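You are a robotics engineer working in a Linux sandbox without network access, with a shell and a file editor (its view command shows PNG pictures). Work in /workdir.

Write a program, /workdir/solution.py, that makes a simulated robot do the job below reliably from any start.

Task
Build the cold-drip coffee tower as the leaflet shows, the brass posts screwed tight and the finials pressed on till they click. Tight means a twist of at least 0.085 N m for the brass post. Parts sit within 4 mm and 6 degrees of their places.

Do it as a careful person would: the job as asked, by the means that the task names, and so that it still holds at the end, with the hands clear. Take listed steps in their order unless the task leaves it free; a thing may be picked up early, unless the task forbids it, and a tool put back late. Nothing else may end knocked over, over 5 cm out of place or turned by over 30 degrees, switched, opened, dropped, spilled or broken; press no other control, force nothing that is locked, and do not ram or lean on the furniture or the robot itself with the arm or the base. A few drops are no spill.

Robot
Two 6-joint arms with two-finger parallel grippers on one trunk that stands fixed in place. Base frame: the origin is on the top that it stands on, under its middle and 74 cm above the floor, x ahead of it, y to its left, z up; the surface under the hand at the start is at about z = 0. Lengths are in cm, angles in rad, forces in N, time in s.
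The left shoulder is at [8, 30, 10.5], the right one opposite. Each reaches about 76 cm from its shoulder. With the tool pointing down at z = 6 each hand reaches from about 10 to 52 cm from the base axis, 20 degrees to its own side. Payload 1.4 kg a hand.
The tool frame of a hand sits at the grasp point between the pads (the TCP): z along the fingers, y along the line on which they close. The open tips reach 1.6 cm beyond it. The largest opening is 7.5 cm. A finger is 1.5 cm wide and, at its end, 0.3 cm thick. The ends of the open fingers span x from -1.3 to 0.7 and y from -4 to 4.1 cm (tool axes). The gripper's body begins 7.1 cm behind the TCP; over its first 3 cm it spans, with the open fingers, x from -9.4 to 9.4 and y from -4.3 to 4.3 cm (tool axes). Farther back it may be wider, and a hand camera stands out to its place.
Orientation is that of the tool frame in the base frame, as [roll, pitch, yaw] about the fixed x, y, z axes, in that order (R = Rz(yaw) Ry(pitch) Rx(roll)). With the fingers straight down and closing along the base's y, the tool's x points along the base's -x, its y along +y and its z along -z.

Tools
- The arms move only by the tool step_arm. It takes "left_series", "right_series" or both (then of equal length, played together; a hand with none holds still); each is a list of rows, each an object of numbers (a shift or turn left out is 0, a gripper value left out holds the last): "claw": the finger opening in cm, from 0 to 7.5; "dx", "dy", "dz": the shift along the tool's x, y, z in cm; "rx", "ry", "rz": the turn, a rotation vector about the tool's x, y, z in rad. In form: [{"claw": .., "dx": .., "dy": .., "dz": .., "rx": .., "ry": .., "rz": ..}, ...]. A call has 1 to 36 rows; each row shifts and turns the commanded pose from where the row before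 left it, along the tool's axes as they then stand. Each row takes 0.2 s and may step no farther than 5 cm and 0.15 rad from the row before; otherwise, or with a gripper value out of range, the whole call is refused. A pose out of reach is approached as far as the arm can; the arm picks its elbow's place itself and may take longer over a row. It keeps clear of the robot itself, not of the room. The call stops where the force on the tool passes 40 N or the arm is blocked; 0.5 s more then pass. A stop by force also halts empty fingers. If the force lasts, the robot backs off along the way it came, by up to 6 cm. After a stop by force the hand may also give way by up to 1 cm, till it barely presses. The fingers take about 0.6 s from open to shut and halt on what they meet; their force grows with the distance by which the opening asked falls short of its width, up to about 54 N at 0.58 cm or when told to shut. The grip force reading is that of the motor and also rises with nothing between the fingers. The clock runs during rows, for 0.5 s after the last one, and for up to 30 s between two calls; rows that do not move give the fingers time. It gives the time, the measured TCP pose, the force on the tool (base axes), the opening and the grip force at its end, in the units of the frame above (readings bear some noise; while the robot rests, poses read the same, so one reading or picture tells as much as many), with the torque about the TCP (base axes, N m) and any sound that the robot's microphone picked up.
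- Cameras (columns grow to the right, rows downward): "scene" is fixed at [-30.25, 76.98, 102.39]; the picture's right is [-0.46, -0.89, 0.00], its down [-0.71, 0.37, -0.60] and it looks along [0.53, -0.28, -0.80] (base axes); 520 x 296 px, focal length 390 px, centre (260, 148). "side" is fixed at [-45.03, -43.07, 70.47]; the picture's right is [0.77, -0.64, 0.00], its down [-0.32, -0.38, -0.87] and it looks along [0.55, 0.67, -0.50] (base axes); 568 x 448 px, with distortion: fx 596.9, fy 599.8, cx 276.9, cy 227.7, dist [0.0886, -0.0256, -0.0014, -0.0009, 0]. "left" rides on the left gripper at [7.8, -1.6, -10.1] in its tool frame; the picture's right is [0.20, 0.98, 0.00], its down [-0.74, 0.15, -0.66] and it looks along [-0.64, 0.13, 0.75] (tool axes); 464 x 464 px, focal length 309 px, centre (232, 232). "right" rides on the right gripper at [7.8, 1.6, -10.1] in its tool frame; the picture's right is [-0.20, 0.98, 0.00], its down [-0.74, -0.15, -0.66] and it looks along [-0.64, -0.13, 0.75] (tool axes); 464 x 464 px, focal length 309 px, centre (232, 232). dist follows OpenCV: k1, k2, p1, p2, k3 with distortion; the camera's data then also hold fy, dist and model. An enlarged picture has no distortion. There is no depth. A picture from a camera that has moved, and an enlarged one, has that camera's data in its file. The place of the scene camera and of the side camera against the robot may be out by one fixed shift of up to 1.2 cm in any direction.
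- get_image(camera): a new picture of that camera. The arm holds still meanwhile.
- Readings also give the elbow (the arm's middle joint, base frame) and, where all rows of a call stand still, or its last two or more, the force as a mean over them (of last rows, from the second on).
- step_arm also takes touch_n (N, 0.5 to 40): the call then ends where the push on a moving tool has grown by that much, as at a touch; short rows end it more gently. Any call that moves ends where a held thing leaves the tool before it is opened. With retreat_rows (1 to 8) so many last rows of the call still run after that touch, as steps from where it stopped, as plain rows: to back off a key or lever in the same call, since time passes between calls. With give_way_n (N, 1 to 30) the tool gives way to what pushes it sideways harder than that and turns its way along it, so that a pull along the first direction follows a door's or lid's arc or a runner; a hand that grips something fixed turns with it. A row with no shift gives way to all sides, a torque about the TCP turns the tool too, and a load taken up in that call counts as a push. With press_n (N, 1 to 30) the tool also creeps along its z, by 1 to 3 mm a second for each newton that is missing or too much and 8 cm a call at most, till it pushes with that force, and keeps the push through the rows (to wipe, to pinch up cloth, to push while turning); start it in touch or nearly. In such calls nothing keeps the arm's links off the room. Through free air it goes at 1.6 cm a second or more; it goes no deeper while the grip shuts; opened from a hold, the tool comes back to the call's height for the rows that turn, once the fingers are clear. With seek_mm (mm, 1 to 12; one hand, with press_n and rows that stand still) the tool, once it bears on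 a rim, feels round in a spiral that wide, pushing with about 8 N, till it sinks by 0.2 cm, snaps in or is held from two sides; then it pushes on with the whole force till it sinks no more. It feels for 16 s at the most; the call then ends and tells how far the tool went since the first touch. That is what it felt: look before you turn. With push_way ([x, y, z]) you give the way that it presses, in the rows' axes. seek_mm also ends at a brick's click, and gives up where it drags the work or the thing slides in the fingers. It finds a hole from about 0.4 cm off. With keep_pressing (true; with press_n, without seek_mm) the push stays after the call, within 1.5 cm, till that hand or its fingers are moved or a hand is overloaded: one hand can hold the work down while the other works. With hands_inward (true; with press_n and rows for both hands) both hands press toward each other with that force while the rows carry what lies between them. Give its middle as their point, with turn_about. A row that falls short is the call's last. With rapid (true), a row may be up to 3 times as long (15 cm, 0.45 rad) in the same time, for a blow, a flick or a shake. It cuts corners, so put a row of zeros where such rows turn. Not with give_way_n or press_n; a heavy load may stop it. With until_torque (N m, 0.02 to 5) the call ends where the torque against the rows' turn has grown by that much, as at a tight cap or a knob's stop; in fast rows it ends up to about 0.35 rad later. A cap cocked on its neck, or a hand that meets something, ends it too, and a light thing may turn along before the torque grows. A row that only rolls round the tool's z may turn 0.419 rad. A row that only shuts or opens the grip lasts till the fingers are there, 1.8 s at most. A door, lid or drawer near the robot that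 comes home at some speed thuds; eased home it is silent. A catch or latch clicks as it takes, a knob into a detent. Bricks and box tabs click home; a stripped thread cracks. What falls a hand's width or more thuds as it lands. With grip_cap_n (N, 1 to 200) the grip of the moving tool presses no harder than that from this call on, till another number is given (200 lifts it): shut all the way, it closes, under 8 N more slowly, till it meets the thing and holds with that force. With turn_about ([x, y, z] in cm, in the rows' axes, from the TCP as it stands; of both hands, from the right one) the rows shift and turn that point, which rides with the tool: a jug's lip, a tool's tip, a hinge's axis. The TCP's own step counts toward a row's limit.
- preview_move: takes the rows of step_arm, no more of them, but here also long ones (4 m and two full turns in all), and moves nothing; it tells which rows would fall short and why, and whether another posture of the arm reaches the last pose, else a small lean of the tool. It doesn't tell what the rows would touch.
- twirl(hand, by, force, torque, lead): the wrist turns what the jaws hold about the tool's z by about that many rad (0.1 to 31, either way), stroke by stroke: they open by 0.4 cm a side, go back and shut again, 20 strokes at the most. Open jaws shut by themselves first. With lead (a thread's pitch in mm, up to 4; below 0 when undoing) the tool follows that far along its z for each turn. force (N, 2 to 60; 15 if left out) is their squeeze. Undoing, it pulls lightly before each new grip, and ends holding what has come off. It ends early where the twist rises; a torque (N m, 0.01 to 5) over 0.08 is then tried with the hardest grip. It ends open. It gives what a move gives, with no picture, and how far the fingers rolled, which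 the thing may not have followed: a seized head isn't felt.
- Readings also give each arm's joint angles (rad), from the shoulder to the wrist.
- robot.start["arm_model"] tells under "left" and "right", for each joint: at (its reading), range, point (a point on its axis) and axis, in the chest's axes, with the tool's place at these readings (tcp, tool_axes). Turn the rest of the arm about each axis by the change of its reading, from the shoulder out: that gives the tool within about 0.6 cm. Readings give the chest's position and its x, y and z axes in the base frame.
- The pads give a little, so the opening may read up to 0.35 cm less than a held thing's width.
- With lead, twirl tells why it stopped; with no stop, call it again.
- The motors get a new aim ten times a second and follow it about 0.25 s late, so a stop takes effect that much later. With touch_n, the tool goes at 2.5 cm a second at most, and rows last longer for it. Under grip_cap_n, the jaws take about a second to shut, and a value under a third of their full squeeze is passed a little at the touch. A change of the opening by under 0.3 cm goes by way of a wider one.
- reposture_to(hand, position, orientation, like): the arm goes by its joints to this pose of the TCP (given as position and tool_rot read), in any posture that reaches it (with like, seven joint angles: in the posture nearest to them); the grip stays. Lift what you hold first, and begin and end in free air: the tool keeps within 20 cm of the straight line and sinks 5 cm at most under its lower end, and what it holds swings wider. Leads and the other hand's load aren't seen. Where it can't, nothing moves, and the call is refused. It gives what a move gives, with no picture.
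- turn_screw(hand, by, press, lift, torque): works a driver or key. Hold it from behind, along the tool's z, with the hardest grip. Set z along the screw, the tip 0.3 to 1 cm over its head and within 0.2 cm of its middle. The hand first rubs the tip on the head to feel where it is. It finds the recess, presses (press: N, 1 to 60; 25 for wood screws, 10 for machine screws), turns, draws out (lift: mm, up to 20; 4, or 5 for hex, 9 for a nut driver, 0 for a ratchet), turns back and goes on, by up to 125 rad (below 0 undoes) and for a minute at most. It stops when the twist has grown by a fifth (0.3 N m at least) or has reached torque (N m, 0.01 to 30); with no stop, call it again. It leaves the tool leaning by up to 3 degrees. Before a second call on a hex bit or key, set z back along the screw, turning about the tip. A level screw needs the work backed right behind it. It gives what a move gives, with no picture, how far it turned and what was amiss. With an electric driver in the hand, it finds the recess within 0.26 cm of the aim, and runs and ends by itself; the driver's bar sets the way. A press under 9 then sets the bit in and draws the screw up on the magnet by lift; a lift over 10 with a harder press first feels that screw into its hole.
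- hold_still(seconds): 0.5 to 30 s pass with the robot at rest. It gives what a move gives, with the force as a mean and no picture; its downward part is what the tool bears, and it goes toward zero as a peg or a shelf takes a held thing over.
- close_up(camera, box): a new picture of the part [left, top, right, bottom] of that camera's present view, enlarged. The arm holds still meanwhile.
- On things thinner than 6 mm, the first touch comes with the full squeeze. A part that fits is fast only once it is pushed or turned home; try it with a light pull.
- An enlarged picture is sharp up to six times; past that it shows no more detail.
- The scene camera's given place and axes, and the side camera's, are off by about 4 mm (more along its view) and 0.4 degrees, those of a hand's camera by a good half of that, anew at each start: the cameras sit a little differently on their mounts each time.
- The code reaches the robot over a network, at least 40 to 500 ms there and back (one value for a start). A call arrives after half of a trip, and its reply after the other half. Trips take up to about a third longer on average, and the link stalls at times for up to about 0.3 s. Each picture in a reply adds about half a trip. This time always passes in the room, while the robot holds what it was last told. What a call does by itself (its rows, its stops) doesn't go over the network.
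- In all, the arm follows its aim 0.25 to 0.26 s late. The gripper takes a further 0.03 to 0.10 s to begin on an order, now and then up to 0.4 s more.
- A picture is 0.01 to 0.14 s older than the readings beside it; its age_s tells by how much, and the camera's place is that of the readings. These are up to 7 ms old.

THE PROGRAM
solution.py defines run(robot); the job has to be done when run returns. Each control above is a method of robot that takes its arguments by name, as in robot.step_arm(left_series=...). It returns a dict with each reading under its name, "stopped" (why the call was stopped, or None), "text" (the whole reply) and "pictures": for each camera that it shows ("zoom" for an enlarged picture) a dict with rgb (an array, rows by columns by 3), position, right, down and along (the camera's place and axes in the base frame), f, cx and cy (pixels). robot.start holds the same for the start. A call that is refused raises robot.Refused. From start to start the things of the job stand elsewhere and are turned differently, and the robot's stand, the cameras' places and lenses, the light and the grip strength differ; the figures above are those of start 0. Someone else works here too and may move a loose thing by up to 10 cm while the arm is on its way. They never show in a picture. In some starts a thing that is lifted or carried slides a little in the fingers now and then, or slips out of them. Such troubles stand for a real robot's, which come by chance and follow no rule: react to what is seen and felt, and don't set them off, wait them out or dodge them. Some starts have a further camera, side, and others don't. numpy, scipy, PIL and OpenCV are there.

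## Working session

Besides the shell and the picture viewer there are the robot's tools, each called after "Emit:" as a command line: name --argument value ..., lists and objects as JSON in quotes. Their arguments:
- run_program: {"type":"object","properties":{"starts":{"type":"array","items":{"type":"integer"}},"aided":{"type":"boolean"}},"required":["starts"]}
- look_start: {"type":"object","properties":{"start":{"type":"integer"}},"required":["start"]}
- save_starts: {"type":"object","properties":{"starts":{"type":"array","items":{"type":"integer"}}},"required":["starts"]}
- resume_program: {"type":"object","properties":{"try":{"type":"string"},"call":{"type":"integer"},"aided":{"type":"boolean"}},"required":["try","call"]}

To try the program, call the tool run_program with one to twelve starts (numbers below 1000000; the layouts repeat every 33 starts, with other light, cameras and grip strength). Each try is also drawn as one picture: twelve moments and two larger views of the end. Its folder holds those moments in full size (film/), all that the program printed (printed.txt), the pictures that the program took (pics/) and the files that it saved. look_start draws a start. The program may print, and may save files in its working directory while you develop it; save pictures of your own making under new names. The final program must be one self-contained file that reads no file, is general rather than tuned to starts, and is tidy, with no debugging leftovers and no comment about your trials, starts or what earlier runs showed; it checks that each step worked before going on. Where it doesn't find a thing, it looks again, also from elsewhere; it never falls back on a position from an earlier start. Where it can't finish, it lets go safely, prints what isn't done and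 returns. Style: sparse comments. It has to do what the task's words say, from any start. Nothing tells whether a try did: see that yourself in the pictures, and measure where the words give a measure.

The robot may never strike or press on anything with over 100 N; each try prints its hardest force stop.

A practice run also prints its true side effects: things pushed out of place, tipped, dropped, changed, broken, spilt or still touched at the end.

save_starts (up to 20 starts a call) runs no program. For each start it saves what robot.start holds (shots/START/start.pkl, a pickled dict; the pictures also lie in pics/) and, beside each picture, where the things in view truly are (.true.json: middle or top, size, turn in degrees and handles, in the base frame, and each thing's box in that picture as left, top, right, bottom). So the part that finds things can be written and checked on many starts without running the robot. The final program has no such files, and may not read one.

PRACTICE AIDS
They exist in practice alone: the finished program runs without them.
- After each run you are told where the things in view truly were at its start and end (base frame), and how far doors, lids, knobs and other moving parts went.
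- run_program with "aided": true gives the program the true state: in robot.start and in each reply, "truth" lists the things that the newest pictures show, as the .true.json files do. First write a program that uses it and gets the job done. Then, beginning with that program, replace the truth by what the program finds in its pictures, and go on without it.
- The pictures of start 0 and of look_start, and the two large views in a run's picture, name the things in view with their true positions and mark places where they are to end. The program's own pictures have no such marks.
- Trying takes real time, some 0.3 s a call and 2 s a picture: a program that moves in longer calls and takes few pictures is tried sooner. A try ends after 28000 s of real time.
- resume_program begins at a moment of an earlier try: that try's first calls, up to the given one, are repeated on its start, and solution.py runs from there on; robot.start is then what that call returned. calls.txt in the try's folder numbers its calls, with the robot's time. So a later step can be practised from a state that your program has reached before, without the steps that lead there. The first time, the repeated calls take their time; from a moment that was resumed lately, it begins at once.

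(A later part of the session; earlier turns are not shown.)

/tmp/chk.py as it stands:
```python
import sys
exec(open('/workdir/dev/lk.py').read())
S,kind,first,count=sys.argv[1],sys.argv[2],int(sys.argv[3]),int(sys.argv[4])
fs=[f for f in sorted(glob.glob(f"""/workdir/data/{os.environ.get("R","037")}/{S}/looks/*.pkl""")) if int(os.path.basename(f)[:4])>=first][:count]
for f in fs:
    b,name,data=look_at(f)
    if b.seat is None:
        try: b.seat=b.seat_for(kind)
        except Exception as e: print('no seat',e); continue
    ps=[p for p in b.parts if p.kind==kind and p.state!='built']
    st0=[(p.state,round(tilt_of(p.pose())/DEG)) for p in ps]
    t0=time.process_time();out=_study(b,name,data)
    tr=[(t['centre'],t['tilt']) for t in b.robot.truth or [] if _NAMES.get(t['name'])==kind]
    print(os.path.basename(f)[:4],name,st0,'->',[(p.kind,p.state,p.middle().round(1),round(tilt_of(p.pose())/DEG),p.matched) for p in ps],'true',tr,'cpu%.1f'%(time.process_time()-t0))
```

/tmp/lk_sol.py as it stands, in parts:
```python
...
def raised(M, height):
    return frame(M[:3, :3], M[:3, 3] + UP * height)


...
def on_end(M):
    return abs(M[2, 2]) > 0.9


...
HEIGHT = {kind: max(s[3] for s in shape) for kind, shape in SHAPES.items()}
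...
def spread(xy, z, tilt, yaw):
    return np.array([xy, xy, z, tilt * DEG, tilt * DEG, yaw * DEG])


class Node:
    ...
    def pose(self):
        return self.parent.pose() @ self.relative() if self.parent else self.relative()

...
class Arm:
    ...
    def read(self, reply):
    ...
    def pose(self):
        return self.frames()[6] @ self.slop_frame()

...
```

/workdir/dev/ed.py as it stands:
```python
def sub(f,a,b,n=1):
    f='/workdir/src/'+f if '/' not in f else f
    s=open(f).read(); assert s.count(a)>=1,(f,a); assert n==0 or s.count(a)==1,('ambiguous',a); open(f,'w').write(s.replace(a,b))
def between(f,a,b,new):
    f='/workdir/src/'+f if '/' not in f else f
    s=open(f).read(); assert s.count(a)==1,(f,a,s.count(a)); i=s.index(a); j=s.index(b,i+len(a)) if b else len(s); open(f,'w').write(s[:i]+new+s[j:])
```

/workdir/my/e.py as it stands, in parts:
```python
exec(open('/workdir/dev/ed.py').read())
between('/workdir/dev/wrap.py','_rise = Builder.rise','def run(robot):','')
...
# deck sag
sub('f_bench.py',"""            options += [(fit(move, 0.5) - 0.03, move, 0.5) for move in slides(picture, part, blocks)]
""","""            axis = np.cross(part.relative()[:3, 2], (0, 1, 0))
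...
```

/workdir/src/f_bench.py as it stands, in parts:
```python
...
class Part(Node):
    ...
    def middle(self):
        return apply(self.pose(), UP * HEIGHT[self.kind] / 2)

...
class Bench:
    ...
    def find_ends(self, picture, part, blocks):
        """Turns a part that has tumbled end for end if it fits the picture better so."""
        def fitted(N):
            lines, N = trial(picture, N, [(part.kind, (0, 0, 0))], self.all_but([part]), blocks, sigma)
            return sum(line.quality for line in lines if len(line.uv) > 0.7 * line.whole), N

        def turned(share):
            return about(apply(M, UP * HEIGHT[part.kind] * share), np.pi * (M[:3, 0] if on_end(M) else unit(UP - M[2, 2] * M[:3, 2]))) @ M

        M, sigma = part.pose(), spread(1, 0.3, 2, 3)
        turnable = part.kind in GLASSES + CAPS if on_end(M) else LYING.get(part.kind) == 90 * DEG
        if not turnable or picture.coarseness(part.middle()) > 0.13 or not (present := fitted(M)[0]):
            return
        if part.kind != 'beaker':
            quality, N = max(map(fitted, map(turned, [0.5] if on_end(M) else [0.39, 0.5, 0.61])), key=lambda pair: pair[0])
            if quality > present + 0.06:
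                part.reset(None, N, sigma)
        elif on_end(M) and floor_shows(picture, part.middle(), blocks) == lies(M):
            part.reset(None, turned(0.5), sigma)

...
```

View /tmp/m.png

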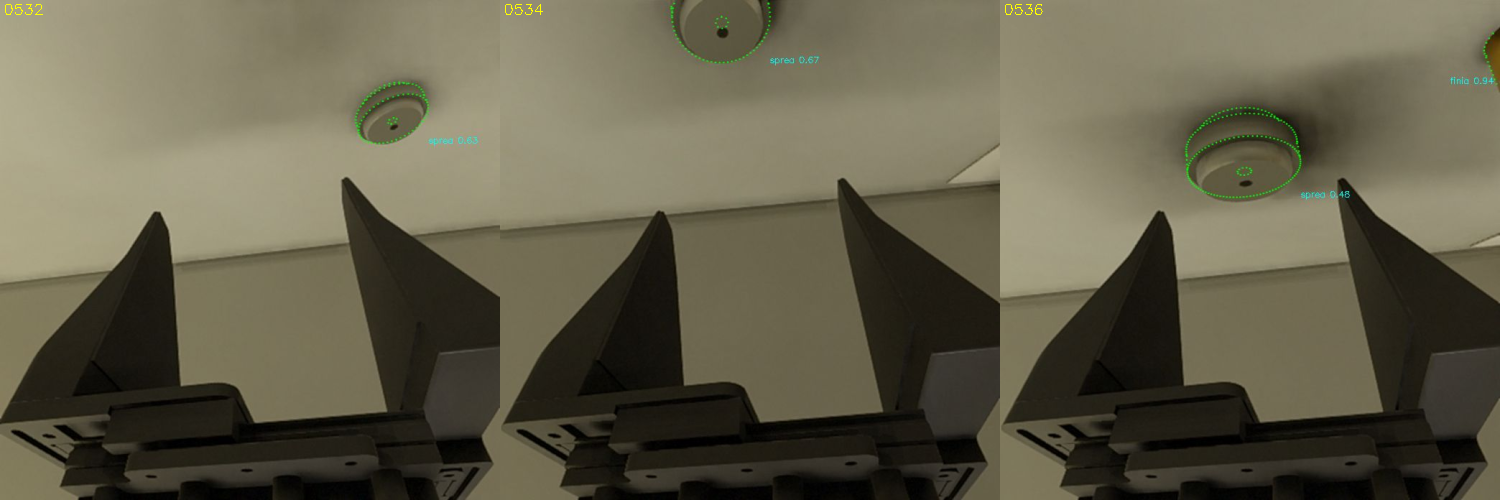

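```bash
cd /workdir && cat > /tmp/e11.py <<'EOF'
exec(open('/workdir/dev/ed.py').read())
sub('f_bench.py',"""        M, sigma = part.pose(), spread(1, 0.3, 2, 3)
""","""        M, sigma, sunk = part.pose(), spread(1, 0.3, 2, 3), HEIGHT[part.kind] / 2 - part.middle()[2]
        if on_end(M) and abs(sunk) < 1:
            M, sigma = raised(M, sunk), spread(1, 0.05, 1, 0)
""")
EOF
python /tmp/e11.py; export OMP_NUM_THREADS=1; (python /tmp/chk.py 313 spreader 528 4 > /tmp/o1 2>&1; R=036 python /tmp/chk.py 302 collar 266 7 >> /tmp/o1 2>&1;  python /tmp/chk.py 315 spreader 398 6 >> /tmp/o1 2>&1 ) & (python /tmp/chk.py 313 valve 1159 12 > /tmp/o2 2>&1; python /tmp/chk.py 327 valve 703 12 >> /tmp/o2 2>&1); wait; cat /tmp/o1 /tmp/o2 | sed 's/array//g' | cut -c1-170
```

```text
0530 right [('missing', 0)] -> [('spreader', 'loose', ([ 47.8, -13.9,   0.7]), 0, True)] true [([48.2, -14.1, 0.9], 180)] cpu0.6
0532 right [('loose', 0)] -> [('spreader', 'loose', ([ 48.3, -14. ,   0.9]), 180, True)] true [([48.2, -14.1, 0.9], 180)] cpu0.2
0534 right [('loose', 1)] -> [('spreader', 'loose', ([ 48.2, -14.1,   0.3]), 1, True)] true [([48.2, -14.1, 0.9], 180)] cpu0.2
0536 right [('loose', 1)] -> [('spreader', 'loose', ([ 48.3, -14.1,   0.9]), 180, True)] true [([48.2, -14.1, 0.9], 180)] cpu0.2
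0270 right [('missing', 0)] -> [('collar', 'loose', ([ 37.7, -16.4,   5. ]), 90, True)] true [([27.7, -48.1, 0.9], 180)] cpu4.1
0272 right [('missing', 0)] -> [('collar', 'missing', ([ 33. , -19.5,   0.8]), 0, False)] true [([27.7, -48.1, 0.9], 180)] cpu3.4
0274 right [('missing', 0)] -> [('collar', 'loose', ([ 34.8, -11.7,   4.8]), 90, True)] true [([27.7, -48.1, 0.9], 180)] cpu3.6
0276 right [('missing', 0)] -> [('collar', 'loose', ([ 35.1, -11.4,   5.3]), 90, True)] true [([27.7, -48.1, 0.9], 180)] cpu3.4
0277 side [('missing', 0)] -> [('collar', 'loose', ([ 26.9, -48.5,   0.8]), 0, True)] true [([27.7, -48.1, 0.9], 180)] cpu0.6
0279 right [('loose', 0)] -> [('collar', 'loose', ([ 27.3, -48.2,   0.8]), 180, True)] true [([27.7, -48.1, 0.9], 180)] cpu0.2
0281 right [('loose', 0)] -> [('collar', 'loose', ([ 27.3, -48.1,   0.8]), 180, True)] true [([27.7, -48.1, 0.9], 180)] cpu0.2
0398 left [('missing', 0)] -> [('spreader', 'missing', ([38. , -8.3,  0.8]), 0, False)] true [([27.0, 10.6, 0.9], 180)] cpu4.1
0400 right [('missing', 0)] -> [('spreader', 'missing', ([38. , -8.3,  0.8]), 0, False)] true [([27.0, 10.6, 0.9], 180)] cpu3.6
0402 right [('missing', 0)] -> [('spreader', 'loose', ([69.1, 27.4,  1. ]), 0, True)] true [([27.0, 10.6, 0.9], 180)] cpu0.7
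0404 left [('loose', 0)] -> [('spreader', 'loose', ([69.1, 27.4,  1. ]), 0, False)] true [([27.0, 10.6, 0.9], 180)] cpu0.5
0406 left [('loose', 0)] -> [('spreader', 'missing', ([38. , -8.3,  0.8]), 0, False)] true [([27.0, 10.6, 0.9], 180)] cpu0.6
0407 side [('missing', 0)] -> [('spreader', 'missing', ([38. , -8.3,  0.8]), 0, False)] true [([27.0, 10.6, 0.9], 180)] cpu2.3
1162 left [('missing', 0)] -> [('valve', 'missing', ([35.8,  9.6,  4.7]), 0, False)] true [([36.5, 6.4, 26.4], 43)] cpu1.7
1164 left [('missing', 0)] -> [('valve', 'loose', ([40.4, 24.3,  1.2]), 92, True)] true [([36.5, 6.4, 26.4], 43)] cpu3.8
1166 left [('loose', 92)] -> [('valve', 'loose', ([40.4, 24.3,  1.2]), 92, False)] true [([36.5, 6.4, 26.4], 43)] cpu2.5
1168 left [('loose', 92)] -> [('valve', 'loose', ([40.4, 24.3,  1.2]), 92, False)] true [([36.5, 6.4, 26.4], 43)] cpu2.6
1170 left [('loose', 92)] -> [('valve', 'loose', ([40.1, 24.3,  1.4]), 93, True)] true [([36.5, 6.4, 26.4], 43)] cpu0.2
1172 left [('missing', 0)] -> [('valve', 'missing', ([35.8,  9.6,  4.7]), 0, False)] true [([36.5, 6.4, 26.4], 43)] cpu3.0
1174 left [('missing', 0)] -> [('valve', 'missing', ([35.8,  9.6,  4.7]), 0, False)] true [([36.5, 6.4, 26.4], 43)] cpu1.1
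1175 side [('missing', 0)] -> [('valve', 'missing', ([35.8,  9.6,  4.7]), 0, False)] true [([36.5, 6.4, 26.4], 43)] cpu3.1
1177 left [('missing', 0)] -> [('valve', 'missing', ([35.8,  9.6,  4.7]), 0, False)] true [([36.5, 6.4, 26.4], 43)] cpu3.7
1179 right [('missing', 0)] -> [('valve', 'missing', ([35.8,  9.6,  4.7]), 0, False)] true [([36.5, 6.4, 26.4], 43)] cpu5.0
1181 left [('missing', 0)] -> [('valve', 'missing', ([35.8,  9.6,  4.7]), 0, False)] true [([36.5, 6.4, 26.4], 43)] cpu0.6
1183 right [('missing', 0)] -> [('valve', 'missing', ([35.8,  9.6,  4.7]), 0, False)] true [] cpu3.6
0706 right [('missing', 0)] -> [('valve', 'missing', ([35.5, 18. ,  4.7]), 0, False)] true [([35.7, 16.8, 26.4], 43)] cpu4.6
0708 right [('missing', 0)] -> [('valve', 'loose', ([24.3, 28.7,  1.1]), 88, True)] true [([35.7, 16.8, 26.4], 43)] cpu2.9
0710 left [('loose', 88)] -> [('valve', 'loose', ([24.3, 28.8,  1.1]), 88, False)] true [([35.7, 16.8, 26.4], 43)] cpu2.3
0712 left [('loose', 88)] -> [('valve', 'missing', ([35.5, 18. ,  4.7]), 0, False)] true [([35.7, 16.8, 26.4], 43)] cpu2.6
0714 right [('missing', 0)] -> [('valve', 'missing', ([35.5, 18. ,  4.7]), 0, False)] true [([35.7, 16.8, 26.4], 43)] cpu4.4
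0716 left [('missing', 0)] -> [('valve', 'missing', ([35.5, 18. ,  4.7]), 0, False)] true [([35.7, 16.8, 26.4], 43)] cpu1.5
0717 side [('missing', 0)] -> [('valve', 'loose', ([21.3, 29.8,  0.4]), 95, True)] true [([35.7, 16.8, 26.4], 43)] cpu2.6
0719 left [('loose', 95)] -> [('valve', 'loose', ([21.3, 29.8,  0.4]), 95, False)] true [([35.7, 16.8, 26.4], 43)] cpu2.5
0721 left [('loose', 95)] -> [('valve', 'missing', ([35.5, 18. ,  4.7]), 0, False)] true [([35.7, 16.8, 26.4], 43)] cpu2.5
0723 right [('missing', 0)] -> [('valve', 'missing', ([35.5, 18. ,  4.7]), 0, False)] true [([35.7, 16.8, 26.4], 43)] cpu3.6
0725 left [('missing', 0)] -> [('valve', 'missing', ([35.5, 18. ,  4.7]), 0, False)] true [([35.7, 16.8, 26.4], 43)] cpu1.9
0727 left [('missing', 0)] -> [('valve', 'missing', ([35.5, 18. ,  4.7]), 0, False)] true [([35.7, 16.8, 26.4], 43)] cpu3.4
```

```bash
cd /workdir && ls && wc -l src/*.py && cat dev/mocks.sh && cat dev/mock_lie.py
```

```text
data
dev
final_031.py
my
pics
runs
shots
solution.py
src
src_bak_022
src_bak_023
src_bak_024
src_bak_026
src_bak_028
src_bak_030
src_bak_033
src_bak_034
src_bak_036
src_bak_037
start0
   342 src/a_geom.py
   262 src/b_est.py
   131 src/c_arm.py
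   178 src/d_see.py
   195 src/e_plan.py
   659 src/f_bench.py
   187 src/g_grip.py
   591 src/h_job.py
  2545 total
#!/bin/bash
# mocks.sh RUN S...
export OMP_NUM_THREADS=1; r=$1; shift
printf "%s\n" "$@" | xargs -P2 -n1 timeout 280 python /workdir/dev/mock.py $r 2>&1 | cut -c1-330
"""mock_lie.py seed count : parts laid down at random, kinematic dry run of that step"""
import sys;seed,count=int(sys.argv[1]),int(sys.argv[2]);kinds=sys.argv[3:]
exec(open('/workdir/dev/mock.py').read().split("if __name__")[0])
os.makedirs(f'/tmp/mlie{seed}',exist_ok=True);os.chdir(f'/tmp/mlie{seed}')
for n in range(count):
    rng=np.random.default_rng(seed*1000+n)
    kind=(kinds or list(LYING))[n%len(kinds or LYING)];k=rng.choice([i for i,x in enumerate(LEAFLET) if x==kind])
    f=rng.choice(sorted(glob.glob('/workdir/data/03[3]/*/ck%02d.pkl'%k))) if (glob:=__import__('glob')) else 0
    _LOG[0]=open(f'log{n}.txt','w',buffering=1);_T0[0]=time.process_time()
    b,steps=load(f.split('/')[-3],f.split('/')[-2],k)
    if not b.loose(kind): continue
    p=b.loose(kind)[0];src=p.position();b.in_rack.pop(p,None);p.state='held';sp=b.space(b.arms['left'],alone=True);p.state='loose'
    for _ in range(500):
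        c=src+rng.random()*0.6*(b.base.position()-src)+rng.normal(size=3)*6;M=at(c*[1,1,0])@(g:=tumbled(kind)[-1])[rng.integers(len(g))]
        X=apply(M,SURFACE[kind])
        if (KDTree(X).query(sp.points)[0]-sp.radii).min()>0.3 and c[0]>2 and (X[:,:2]@sp.fence[:,:2].T+sp.fence[:,2]).max()<3 and not any(norm((o.position()-c)[:2])<RADIUS[o.kind] for o in b.known() if o is not p): break
    p.reset(None,M,spread(.1,.05,.3,1));p.handled=True;b.trust(p);ok='ok'
    gap=(KDTree(X).query(sp.points)[0]-sp.radii).min()
    try: b.fit(b.seat_for(kind))
    except Exception as e: log(traceback.format_exc());ok='FAIL '+repr(e)[:60]
    L=open(f'log{n}.txt').read()
    _print(n,f.split('/')[-2],kind,c[:2].round(0),'yaw %.0f gap %.1f'%(np.arctan2(M[1,2],M[0,2])/DEG,gap),ok,'takes',L.count('> take'),'setb',b.setbacks,'cpu %.0f'%(time.process_time()-_T0[0]),' '.join(__import__('re').findall(r'> (?:take|set_down) St\(. \w+ h-?\d+ lean(-?\d+).*?\)(?: tilt\d+)?',L)),flush=True)
```

```bash
cd /workdir && cat src/f_bench.py
```

```text
# ---------------------------------------------------------------- the bench

class Trouble(Exception):
    """Something did not go as planned."""


class Stuck(Trouble):
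    """No grip serves to carry a part."""


class Part(Node):
    """A part that is missing, loose, held or built."""

    def __init__(self, est, kind):
        super().__init__(est, kind, np.eye(4), np.ones(6))
        self.state, self.matched, self.doubts, self.sharpest, self.fits = 'missing', False, 0, np.inf, {}
        self.ray = None  # the one direction from which it has been seen so far
        self.trusted = None  # where it last was for sure
        self.handled, self.tumbled, self.width, self.way, self.turned, self.homes = False, False, 0.0, None, 0.0, []

    def lost(self):
        return self.state == 'missing' and self.trusted is not None

    def fallen(self):
        return self.state == 'loose' and lies(self.pose())

    def movable(self):
        return self.state == 'loose' and self.kind != 'valve' and not self.way and not self.fallen()

    def least(self):
        """The quality from which an outline counts as this part. Many a corner looks a little like a finial."""
        return 0.55 if self.kind == 'finial' and self.state == 'loose' else 0.42

    def middle(self):
        return apply(self.pose(), UP * HEIGHT[self.kind] / 2)

    def overlaps(self, kind, M):
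        """Tells whether a part of that kind at M would be in this one."""
        gap, radii = apply(M, UP * HEIGHT[kind] / 2) - self.middle(), np.array([RADIUS[kind], RADIUS[self.kind]])
        halves = np.array([HEIGHT[kind], HEIGHT[self.kind]]) / 2
        if self.state != 'loose':
            return self.state == 'built' and np.ptp(halves) < 0.5 and norm(gap) < 2
        if on_end(M) and on_end(self.pose()):
            return norm(gap[:2]) < radii.sum() - 0.5 and abs(gap[2]) < halves.sum() - 0.5
        return norm(gap) < np.minimum(radii, halves).sum() - 0.5


LOOSE_KINDS = ['base', 'deck', 'deck', 'collar', 'lid', *GLASSES, 'spreader', 'filter', 'finial', 'finial', 'finial']
ALIKE = {kind: family for family in (GLASSES, ('spreader', 'filter')) for kind in family}
BOLTED, PROPS = ('base', 'deck'), ('base', 'deck', 'rack', *CAPS)
SLIDE = np.array([0.5, 0.04, 0.5, 1.5 * DEG, 7 * DEG, 1.5 * DEG])


def trial(picture, M, members, others, blocks, sigma=spread(1.5, 0.03, 0.3, 0)):
    """Fits (kind, place) members of a frame near M to one picture, apart from the estimate. Returns outlines and pose."""
    est, picture = Filter(), copy.copy(picture)
    picture.camera = Node(est, 'camera', picture.camera.pose(), np.zeros(6))
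    holder = Node(est, 'holder', M, sigma)
    holder.reset(None, M, sigma)
    nodes = [Node(est, kind, at(place), spread(0.05, 0, 0, 0), holder) for kind, place in members]

    def outlines():
        hiding = others + [(node, node.pose()) for node in nodes]
        return [line for line in (Outline(picture, node, hiding, blocks) for node in nodes) if len(line.uv) >= 8]

    return fit_outlines(est, outlines, (est.x.copy(), est.P.copy()), (9, 6, 4, 3) if lies(M) else (4, 3))[0], holder.pose()


def bolt_turn(picture, part, others, blocks):
    """The further turn of the base or a deck at which its three studs or holes fit best, or None if that is not plain."""
    M, eye = part.pose(), picture.camera.position()
    if part.kind == 'base':
        across = unit(np.cross(UP, apply(inverse(M), eye)))
        offsets = [(*aside * across[:2], z) for z in (2.6, 2.9, 3.2, 3.45) for aside in (-0.47, -0.16, 0, 0.16, 0.47)]
    else:
        offsets = np.c_[circle(0.48, 8), np.ones(8)]
    X = apply(M, np.c_[circle(5.5, 360), np.zeros(360)][:, None] + offsets).reshape(-1, 3)
    uv = picture.project(X)[0]
    seen = picture.inside(uv) & unhidden(X, eye, blocks, 0.2)
    for other, N in others:
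        seen &= ~hidden_by(other.kind, apply(inverse(N), X), apply(inverse(N), eye), -0.15)
    x, y = np.clip(uv, 0, picture.size - 1).astype(int).T
    if part.kind == 'base':  # a stud is greyer than the wood on both sides of it
        grey, seen = (tint(picture.smooth[y, x]) @ (-1, 1, 0)).reshape(360, 4, 5), seen.reshape(360, 4, 5).all(2)
        scores = 2.5 * ((grey[..., 1:4].mean(2) - grey[..., ::4].max(2)) * seen).sum(1) / np.maximum(seen.sum(1), 2)
    else:
        along = picture.project(X + 0.02 * np.tile(np.cross(UP, offsets) @ M[:3, :3].T, (360, 1)))[0] - uv
        scores = (picture.edge_maps(1)[direction_bin(along[:, ::-1] * [-1, 1]), y, x] * seen).reshape(360, 8).mean(1)
    scores, yaws = scores.reshape(3, -1).sum(0), np.arange(120) * DEG
    best = np.argmax(scores)
    rival = scores[np.abs(wrap(yaws - yaws[best], 120 * DEG)) > 12 * DEG].max()
    return wrap(yaws[best], 120 * DEG) if scores[best] > max(0.9, 1.5 * rival) else None


def floor_shows(picture, middle, blocks):
    """Tells whether the beaker's floor shows through it at its lower end, or gives None if the view is unfit."""
    eye = picture.camera.position()
    angles = np.arctan2(*(middle - eye)[1::-1]) + np.linspace(-1.35, 1.35, 26)
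    X = middle + np.c_[2.55 * np.cos(angles), 2.55 * np.sin(angles), np.full(26, -3.25)]
    uv = picture.project(X)[0]
    if not (0.5 < unit(eye - middle)[2] < 0.94 and picture.inside(uv).all() and unhidden(X, eye, blocks, 0.2).all()):
        return None
    offset, strength = picture.steps(uv, unit(np.gradient(uv, axis=0))[:, ::-1] * [-1, 1], 3)
    return (strength * np.exp(-0.5 * (offset / 0.8) ** 2)).max(1).mean() > 0.37


def slides(picture, part, blocks):
    """Motions between the fingers, in the tool's frame, after which a held part's outline lies well on edges."""
    M, tool = part.relative(), part.parent.pose()
    C = inverse(tool) @ picture.camera.pose()
    eye = apply(inverse(M), C[:3, 3])
    X, way = outline(part.kind, eye, norm(eye), 0.25)
    shown = ~hidden_by(part.kind, X, eye) & unhidden(apply(tool @ M, X), picture.camera.position(), blocks, 0.1)
    X, way, scale = X[shown], way[shown], 2 ** int(np.log2(picture.focal[0] / 130))
    steps = np.array(list(itertools.product(np.arange(-3.3, 1, 0.15), np.arange(-0.9, 1, 0.15))))
    shifts, maps, found = steps @ [M[:3, 2], np.cross(M[:3, 2], (0, 1, 0))], picture.edge_maps(scale), []
    for angle in np.arange(-24, 25, 2) * DEG:
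        turn = about(PINCH, (0, angle, 0))
        here, ahead = (picture.project(apply(turn @ M, points), C)[0] for points in (X, X + 0.01 * way))
        uv = picture.project(apply(turn @ M, X) + shifts[:, None], C)[0]
        x, y = np.moveaxis(np.clip(uv / scale, 0, np.array(maps.shape[:0:-1]) - 1).astype(int), -1, 0)
        seen = ((uv > 0) & (uv < picture.size)).all(-1)
        strength = maps[direction_bin((ahead - here)[:, ::-1] * [-1, 1]), y, x] * seen
        scores = strength.sum(1) / np.maximum(seen.sum(1), 0.6 * len(X) + 1) - 0.01 * norm(steps, axis=1)
        found.append((scores.max(), at(shifts[np.argmax(scores)]) @ turn))
    return [max(found[k:k + 5], key=lambda pair: pair[0])[1] for k in range(0, len(found), 5)]


class Bench:
    """What is known of the robot and the things, and the ways to move and to look."""

    def __init__(self, robot):
        self.robot, self.est = robot, Filter()
        self.arms = {side: Arm(self.est, side, robot.start) for side in SIDES}
        self.parts = [Part(self.est, kind) for kind in LOOSE_KINDS + [kind for kind, _ in RACK]]
        self.rack, self.base = Part(self.est, 'rack'), self.parts[0]
        self.in_rack = dict(zip(self.parts[len(LOOSE_KINDS):], RACK))
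        self.cameras, self.views, self.table, self.rests, self.decoys, self.clicked = {}, {}, {}, [], [], False
        for name, data in robot.start['pictures'].items():
            self.add_camera(name, data)
        self.unseen, self.rng = np.ones(len(SPOTS)), np.random.default_rng(0)
        self.seat = None  # the one that is being filled
        self.daring = 0  # how much of the safety margins is given up because no way was found
        self.known_free = [(x, 30 * s) for x in (-14, 6) for s in (1, -1)]
        self.known_free += [p for arm in self.arms.values() for p in arm.foot[:2] + circle(6, 8)]
        self.known_free += [p for arm in self.arms.values() for p in arm.position()[:2] + circle(4, 8)]

    def add_camera(self, name, data):
        if name in SIDES:
            local, sigma = inverse(self.arms[name].reading) @ camera_pose(data), [0.15, 0.15, 0.3, 0.005, 0.004, 0.004]
        else:
            local, sigma = camera_pose(data), spread(0.9, 0.9, 0.4, 0.4)
        self.cameras[name] = Node(self.est, 'camera', local, sigma, self.arms.get(name))
        self.views[name] = Picture(self.cameras[name], data)

    def known(self):
        return [part for part in self.parts if part.state != 'missing']

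    def missing(self):
        return [part for part in self.parts if part.state == 'missing']

    def blocks(self):
        return [piece for arm in self.arms.values() for piece in arm.blocks()] + [(block, np.eye(4)) for block in MAST]

    def other(self, arm):
        return self.arms['left' if arm.side == 'right' else 'right']

    # -------- moving

    def space(self, arm, without=(), alone=False, spare=0.06, coming=()):
        """What the arm has to keep clear of; if alone, the other arm is taken to have made way."""
        things = [part for part in self.parts + [self.rack] if part.state in ('loose', 'built') or part.lost() and not part.handled]
        points = [apply(part.pose(), SURFACE[part.kind]) for part in things if part not in without]
        other = self.other(arm)
        robot = robot_points(zip(LINK_BLOCKS[:3], links(other.side, FOLDED)) if alone else other.blocks())
        fence = ConvexHull(self.known_free).equations
        return Space(arm, np.vstack([*points, *self.rests, *coming, PLATES]), robot, fence, spare, self.daring)

    def ground(self):
        """The height to travel above, since things may have been moved or not yet found."""
        return max([CRUISE] + [HEIGHT[part.kind] + STANDS_AT.get(part.kind, 0) for part in self.missing()])

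    def call(self, name, **arguments):
        try:
            reply = getattr(self.robot, name)(**arguments)
        except self.robot.Refused as refusal:
            for arm in self.arms.values():
                arm.lose_command()
            raise Trouble(f'a move was refused: {refusal}') from refusal
        self.clicked |= any('heard' in line and ('snap' in line or 'click' in line) for line in reply['text'].splitlines())
        for arm in self.arms.values():
            arm.read(reply)
        return reply

    def play(self, arm, path, step=4.3, turn=0.135, claw=None, free=True, rest=0, **options):
        """Moves through the joint angles of path. Returns why it was stopped, if that was asked for by options."""
        rows = arm.rows(paced(arm.side, [arm.q] + list(path), step, turn)) + [{'dx': 0.0}] * rest
        if claw is not None:
            rows[0]['claw'] = float(claw)
        for chunk in np.array_split(np.array(rows), (len(rows) + 35) // 36):
            reply = self.call('step_arm', **{arm.side + '_series': list(chunk)}, **options)
            if reply['stopped'] or 'out of reach' in reply['text']:
                arm.lose_command()
                arm.refused += [arm.q] * ('would meet' in reply['text'])
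                self.check_load(arm, 'left the tool' in reply['text'])
                if options and reply['stopped']:
                    return reply['stopped']
                raise Trouble(f'the {arm.side} arm was stopped: {reply["stopped"] or "out of reach"}')
        self.check_load(arm)
        if free and norm(arm.force) < 12:
            arm.learn_command()
        return None

    def check_load(self, arm, gone=False):
        part = arm.load
        if not part or arm.width > 0.6 * part.width and not gone:
            return
        if part.kind in ('brass', 'black') and abs(arm.width - 0.75) < 0.15:
            part.local, part.width = part.local @ at(-3.6 * UP), arm.width
            part.loosen(2 * SLIDE, at(PINCH))
            raise Trouble(f'the {part.kind} post hangs by its pin')
        arm.load, part.trusted = None, at(part.middle() * [1, 1, 0])
        self.lose(part)
        raise Trouble(f'the {part.kind} slipped out of the fingers')

    def claw(self, arm, opening, force=None):
        reply = self.call('step_arm', **{arm.side + '_series': [{'claw': float(opening)}]}, **({'grip_cap_n': force} if force else {}))
        if reply['stopped'] or 'out of reach' in reply['text']:
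            arm.lose_command()

    def follow(self, arm, poses, step=1.5, turn=0.1, **options):
        """Moves the tool through true poses, on straight lines."""
        path, A = [], arm.pose()
        for B in poses:
            count = int(max(norm((B - A)[:3, 3]) / step, norm(rotvec(A[:3, :3].T @ B[:3, :3])) / turn) * 2) + 1
            path += [arm.aim(between(A, B, u)) for u in np.linspace(0, 1, count + 1)[1:]]
            A = B
        if any(q is None or slack(q) < -0.01 for q in path):
            raise Trouble(f'a pose is out of the {arm.side} arm\'s reach')
        return self.play(arm, [np.array(path)], step, turn, **options)

    def go(self, arm, goal, opening=None):
        """Moves to the joint angles goal by a clear way."""
        load = arm.load and (arm.load.kind, arm.load.relative())
        path = self.space(arm).route(goal, opening or arm.width, load, self.ground())
        if path is None:
            raise Trouble(f'no clear way for the {arm.side} arm')
        if opening and opening < arm.width - 1:
            self.claw(arm, opening)
        self.play(arm, path[1:], claw=opening)

    def make_way(self, arm, points):
        """Parks the arm away from these points, unless it is well away from them."""
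        def room(q):
            return tree.query(space.body(q), distance_upper_bound=18)[0].min().clip(0, 18)

        space, tree = self.space(arm), KDTree(points)
        present = room(arm.q)
        if present > 12:
            return
        goals = [(room(q), q) for q in PARKS if space.clearance(q, arm.width, None, self.ground()) > ROOMY]
        goals = [(travel(q, arm.q) - 5 * np.log1p(gap), q) for gap, q in goals if gap > 1.1 * present]
        for _, q in sorted(goals, key=lambda goal: goal[0])[:4]:
            with contextlib.suppress(Trouble):
                return self.go(arm, q)

    # -------- looking

    def snap(self, name, box=None):
        if box is None:
            return self.robot.get_image(camera=name)['pictures'][name]
        return self.robot.close_up(camera=name, box=[int(round(edge)) for edge in box])['pictures']['zoom']

    def look(self, arm, points=None):
        """Looks with a hand's camera, at all that it sees or closely at these points."""
        box = None
        if points is not None:
            view = self.views[arm.side]
            uv = np.clip(view.project(points)[0], 0, view.size)
            size = np.clip(np.ptp(uv, axis=0).max(), view.size.min() / 2.5, view.size.min())
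< truncated lines 283-424 >
...d_rack, self.find_standing, self.find_dropped):
            found += finder(scan, [part for part in wanted if part not in found], blocks)
        for part in found:
            part.matched, part.doubts = True, 0
        if found:
            track(self.est, [(picture, part) for part in found], self.known(), blocks, search=False)
        self.unseen[shown] *= 0.6
        shown &= picture.inside(uv, 3 * picture.focal[0] / np.maximum(depth[:, None], 5))
        shown[shown] = unhidden(SPOTS[shown], eye, blocks, 2.5)
        for part, M in self.all_but([part for part in wanted if part not in found]):
            shown[shown] = ~hidden_by(part.kind, apply(inverse(M), SPOTS[shown]), apply(inverse(M), eye), -1.0)
        self.unseen[shown] *= np.interp(norm(SPOTS[shown] - eye, axis=1) / picture.focal[0], (0.15, 0.3), (0.12, 1))

    def all_but(self, parts):
        return [(part, part.pose()) for part in self.known() if part not in parts]

    def find_rack(self, scan, wanted, blocks):
        racked = [part for part in self.in_rack if part in wanted]
        members = [self.in_rack[part] for part in racked]
        for M in scan.rack_poses(members) if racked else []:
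            lines, M = trial(scan.picture, M, members, self.all_but(wanted), blocks, spread(1.5, 0.03, 0.3, 5))
            if sum(line.quality > 0.6 for line in lines) >= max(0.55 * len(members), 1):
                self.rack.reset(None, M, spread(3, 0.03, 0.2, 5))
                self.rack.state = 'loose'
                for part in racked:
                    part.reset(self.rack, at(self.in_rack[part][1]), spread(0.08, 0.04, 0.6, 0))
                    part.state, part.ray = 'loose', unit(part.middle() - scan.picture.camera.position())
                    if len(racked) > 2:
                        self.trust(part)
                return racked
        return []

    def find_standing(self, scan, wanted, blocks):
        guesses, singles = [], [part for part in wanted if part not in self.in_rack]
        for kind in {kind for part in singles for kind in ALIKE.get(part.kind, [part.kind])}:
            handled = any(part.handled for part in singles if part.kind == kind)
            poses, sigma = standing(STANDS_AT.get(kind, 0) / (1 + handled)), spread(1.5, 0.6 if handled else 0.03, 0.3, 0)
            guesses += [(kind, sigma, *peak) for peak in peaks(scan.scores(kind, poses), poses, 7 if kind == 'finial' else 4)]
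        return self.adopt(scan.picture, guesses, wanted, blocks)

    def find_dropped(self, scan, wanted, blocks):
        flat = [part for part in self.known() + [self.rack] if part.kind in PROPS and part.state != 'missing' and tilt_of(part.pose()) < 0.1]
        props = np.array([(*apply(part.pose(), (x, y, 0))[:2], r, part.position()[2] + top) for part in flat
                          for x, y, _, top, r, *_ in SHAPES[part.kind] if r > 2.3 and part.position()[2] < 3] + [(0, 0, 0, 0)])
        guesses = []
        for part in wanted:
            if part.trusted is None or part in self.in_rack or not (part.lost() or part.fallen()):
                continue
            kind, cells, found = part.kind, REACHED & (norm((SPOTS - part.middle())[:, :2], axis=1) < 32), []
            for poses in tumbled(kind) + [standing(0)] * (part.handled and kind != 'deck'):
                seen = peaks(scan.scores(kind, poses, cells), poses, 8)
                found += [(score, M) for score, M in seen if norm(rested(kind, M, props) - M) < 0.9]
                found += [pair for _, M in seen if part.handled for pair in scan.propped(kind, M, props)]
                found += [pair for top in self.ledges(part) for pair in scan.on_deck(kind, poses, top)]
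            if part.handled and kind == 'deck':
                found += peaks(scan.scores(kind, poses := slanted(10 * DEG, (0, 0, 1.5)), cells), poses, 3)
            if part.handled and self.seat.kind == kind and norm((self.seat.point() - part.middle())[:2]) < 10:
                found += scan.at_seat(kind, self.seat.pose(), self.seat.entries[-1])
            guesses += [(kind, spread(1.5, 0.4, 3, 6), *pair) for pair in found]
        return self.adopt(scan.picture, guesses, wanted, blocks)

    def ledges(self, part):
        """The top of the tower's highest deck, if the part may have fallen on it."""
        tops = [deck.position() + UP for deck in self.parts if deck.kind == 'deck' and deck.state == 'built']
        return sorted((top for top in tops if part.handled and norm((top - part.middle())[:2]) < 15), key=lambda top: -top[2])[:1]

    def adopt(self, picture, guesses, wanted, blocks):
        """Gives the (kind, uncertainty, score, pose) guesses that hold up to wanted parts. Returns those parts."""
        def fitted(kind, M, sigma):
            others = [(part, N) for part, N in self.all_but(wanted) if part.kind not in GLASSES or norm((N - M)[:3, 3]) > 2.5]
            lines, M = trial(picture, M, [(kind, (0, 0, 0))], others, blocks, sigma)
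            return sum(line.quality for line in lines if len(line.uv) > 0.55 * line.whole), M

        sightings, found = [], []
        for kind, sigma, score, peak in guesses:
            quality, M = fitted(kind, peak, sigma)
            quality -= 0.08 * min(sum(norm(M[:3, 3] - decoy) < 2 for decoy in self.decoys), 2)
            if quality > 0.58 and quality + score > 1.13 or quality > 0.68 and lies(M):
                sightings.append((quality + score + (kind in BOLTED), kind, M, sigma))
        for _, kind, M, sigma in sorted(sightings, key=lambda sighting: -sighting[0]):
            fitting = [part for part in wanted if part not in self.in_rack and kind in ALIKE.get(part.kind, [part.kind])]
            taken = any(part.overlaps(kind, M) for part in self.known() if part not in wanted)
            if fitting and not taken and fitted(kind, M, sigma)[0]:
                part = min(fitting, key=lambda part: norm((part.pose() - M)[:2, 3]) if part.lost() or part.doubts else 12 + (part.kind != kind))
                if part.state == 'missing' or norm((part.pose() - M)[:2, 3]) < 15:
                    part.reset(None, M @ at((0, 0, 0), yaw_of(part.pose())), sigma * [2, 2, 1, 1, 1, 1])
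                    part.state, part.sharpest, part.fits, part.way = 'loose', np.inf, {kind: 1e-3}, None
                    part.ray, part.tumbled = unit(part.middle() - picture.camera.position()), part.handled or lies(M)
                    self.relabel(part)
                    found.append(part)
                    wanted = [other for other in wanted if other is not part]
        return found

    def find_turn(self, picture, part, blocks):
        """Corrects the turn of the bare base by its studs, or that of a deck by its holes."""
        coarseness, base = picture.coarseness(part.middle()), part is self.base
        if coarseness > (0.2 if base else min(0.2, 0.8 * part.sharpest)):
            return
        if (turn := bolt_turn(picture, part, self.all_but([part]), blocks)) is not None:
            if part.sharpest == np.inf or abs(turn) > (1.6 if base else 3) * DEG:
                part.reset(None, part.pose() @ at((0, 0, 0), turn), spread(1, 0.03, 0.3, 0.8 if base else 2.5))
                track(self.est, [(picture, part)], self.known(), blocks, search=False)
            part.sharpest = min(part.sharpest, max(coarseness, 0.06))

    def find_ends(self, picture, part, blocks):
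        """Turns a part that has tumbled end for end if it fits the picture better so."""
        def fitted(N):
            lines, N = trial(picture, N, [(part.kind, (0, 0, 0))], self.all_but([part]), blocks, sigma)
            return sum(line.quality for line in lines if len(line.uv) > 0.7 * line.whole), N

        def turned(share):
            return about(apply(M, UP * HEIGHT[part.kind] * share), np.pi * (M[:3, 0] if on_end(M) else unit(UP - M[2, 2] * M[:3, 2]))) @ M

        M, sigma, sunk = part.pose(), spread(1, 0.3, 2, 3), HEIGHT[part.kind] / 2 - part.middle()[2]
        if on_end(M) and abs(sunk) < 1:
            M, sigma = raised(M, sunk), spread(1, 0.05, 1, 0)
        turnable = part.kind in GLASSES + CAPS if on_end(M) else LYING.get(part.kind) == 90 * DEG
        if not turnable or picture.coarseness(part.middle()) > 0.13 or not (present := fitted(M)[0]):
            return
        if part.kind != 'beaker':
            quality, N = max(map(fitted, map(turned, [0.5] if on_end(M) else [0.39, 0.5, 0.61])), key=lambda pair: pair[0])
            if quality > present + 0.06:
                part.reset(None, N, sigma)
        elif on_end(M) and floor_shows(picture, part.middle(), blocks) == lies(M):
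            part.reset(None, turned(0.5), sigma)

    def identify(self, picture, part, blocks):
        """Tells parts that look alike apart, in the sharpest picture so far."""
        coarseness, others = max(picture.coarseness(part.middle()), 0.06), self.all_but([part])
        if coarseness > 0.8 * part.sharpest:
            return
        fits = {kind: trial(picture, part.pose(), [(kind, (0, 0, 0))], others, blocks)[0] for kind in ALIKE[part.kind]}
        if all(lines and len(lines[0].uv) > 0.7 * lines[0].whole for lines in fits.values()):
            part.sharpest, part.fits = coarseness, {kind: lines[0].quality / coarseness for kind, lines in fits.items()}
            self.relabel(part)

    def relabel(self, part):
        family = [other for other in self.parts if other.kind in ALIKE.get(part.kind, ()) and other.state in ('loose', 'missing')]
        kinds = [other.kind for other in family]
        gains = [[other.fits.get(kind, 0) for kind in kinds] for other in family]
        for other, k in zip(family, linear_sum_assignment(gains, maximize=True)[1] if family else []):
            if other.kind != kinds[k]:
                other.kind = kinds[k]
                other.loosen(spread(0.5, 0, 0, 0))

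    def likely(self):
        """How likely a missing part is at each spot of the table."""
        def near(parts, reach):
            around = np.array([part.position()[:2] for part in parts] or [(35, 0)])
            weights = REACHED * (np.exp(-(norm(SPOTS[:, None, :2] - around, axis=2).min(1) / reach) ** 2) + 0.01)
            return weights / weights.sum()

        weights = sum(near([part], 14) if part.lost() else near(self.known(), 22) for part in self.missing() or [self.base])
        for part in self.known():
            weights *= norm((SPOTS - part.position())[:, :2], axis=1) > RADIUS[part.kind] + 2 * (part in self.in_rack) + 1
        return 200 * weights * self.unseen

    def peek(self, arms, points, weights, farthest=60, ray=None):
        """Takes a hand's camera to where it sees most of the weighted points, though not along the ray, and looks."""
        def gain(arm, space, q, blocks):
            frames = space.frames(q)
            C = frames[6] @ self.cameras[arm.side].relative()
            uv, depth = self.views[arm.side].project(points, C)
            distance = norm(points - C[:3, 3], axis=1)
            shown = self.views[arm.side].inside(uv, 30) & (depth > 13) & (distance < farthest)
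            if ray is not None:
                shown &= norm(unit(points - C[:3, 3]) - ray, axis=1) > 0.3
            if blocks is None:
                shown &= uv[:, 1] < 0.62 * self.views[arm.side].size[1]
            else:
                shown[shown] = unhidden(points[shown], C[:3, 3], arm_blocks(arm.side, frames, widths[arm]) + blocks, 0.6)
            return weights[shown] @ (1.4 - distance[shown] / farthest) / (1 + 0.1 * travel(q, arm.q))

        choices, ground, weights = [], self.ground(), np.ones(len(points)) if weights is None else weights
        high, widths = np.clip(points[:, 2].mean() / 25, 0, 1), {arm: arm.width if arm.load else OPEN for arm in arms}
        for arm in arms:
            space, goals = self.space(arm), []
            for a, r, z, turn, lean in self.rng.uniform((-2, 17, 12, -1.4, -0.1), (2, 36, 30 + 14 * high, 1.4, 0.6 + high / 2), (500, 5)):
                goals.append(space.aim(hand_pose(arm.foot * [1, 1, 0] + rz(a) @ (r, 0, z), a + turn, lean)))
            goals = sorted((q for q in goals if q is not None), key=lambda q: -gain(arm, space, q, None))
            clear = itertools.islice((q for q in goals if space.clearance(q, widths[arm], None, ground) > ROOMY + 0.5), 8)
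            blocks = self.other(arm).blocks() + [(block, np.eye(4)) for block in MAST]
            choices += [(gain(arm, space, q, blocks), arm, q) for q in clear]
        for _, arm, q in sorted(choices, key=lambda choice: -choice[0])[:4]:
            try:
                self.go(arm, q, None if arm.load else OPEN)
            except Trouble:
                continue
            return self.look(arm)
        return {}

    def free_arms(self):
        return [arm for arm in self.arms.values() if not arm.load]

    def view(self, part, farthest, ray=None):
        return self.peek(self.free_arms(), apply(part.pose(), SURFACE[part.kind][::7]), None, farthest, ray)

    def verify(self, part):
        """Looks at a part that was seen only once from other directions, and drops it if it is not there."""
        for _ in range(2):
            if part.state == 'loose' and part.ray is not None:
                self.view(part, 60, part.ray)
        if part.state == 'loose' and part.ray is not None:
            self.decoys.append(part.position())
            self.lose(part)

    def search(self, done, patience=26):
        """Looks from one place after another till done(). Tells whether it came to that."""
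        fixed = [name for name in self.cameras if name not in SIDES]
        for attempt in range(patience + 1):
            for part in self.parts:
                self.verify(part)
            if done() or attempt == patience:
                return done()
            tops = [top for part in self.missing() for top in self.ledges(part)]
            if attempt % 6 == 4:
                self.overview(fixed[(attempt // 6 + 1) % len(fixed)], self.likely())
            elif tops and attempt % 3 == 0:
                self.peek(self.free_arms(), tops[0] + np.c_[circle(5, 12), np.ones(12)], self.rng.random(12) ** 3, 50)
            else:
                self.peek(self.free_arms(), SPOTS, self.likely())

    def survey(self):
        """Finds all the parts and learns the errors of both arms."""
        for arm in self.arms.values():
            self.play(arm, [arm.q - (0, 0.22, 0, 0, 0, 0)], claw=OPEN)
        for name in self.cameras:
            if name not in SIDES and len(self.known()) < 10:
                self.overview(name, REACHED * (SPOTS[:, 0] < 66))
        for arm in self.arms.values():
            self.look(arm)
        for _ in range(2):
            for arm in self.arms.values():
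                known, spots = [part.middle() for part in self.known()], self.likely() * bool(self.missing())
                self.peek([arm], np.vstack([SPOTS] + known), np.r_[spots, np.full(len(known), 0.3 if self.sure_of(arm) else 5)], 70)
        self.search(lambda: not self.missing(), 14)
```

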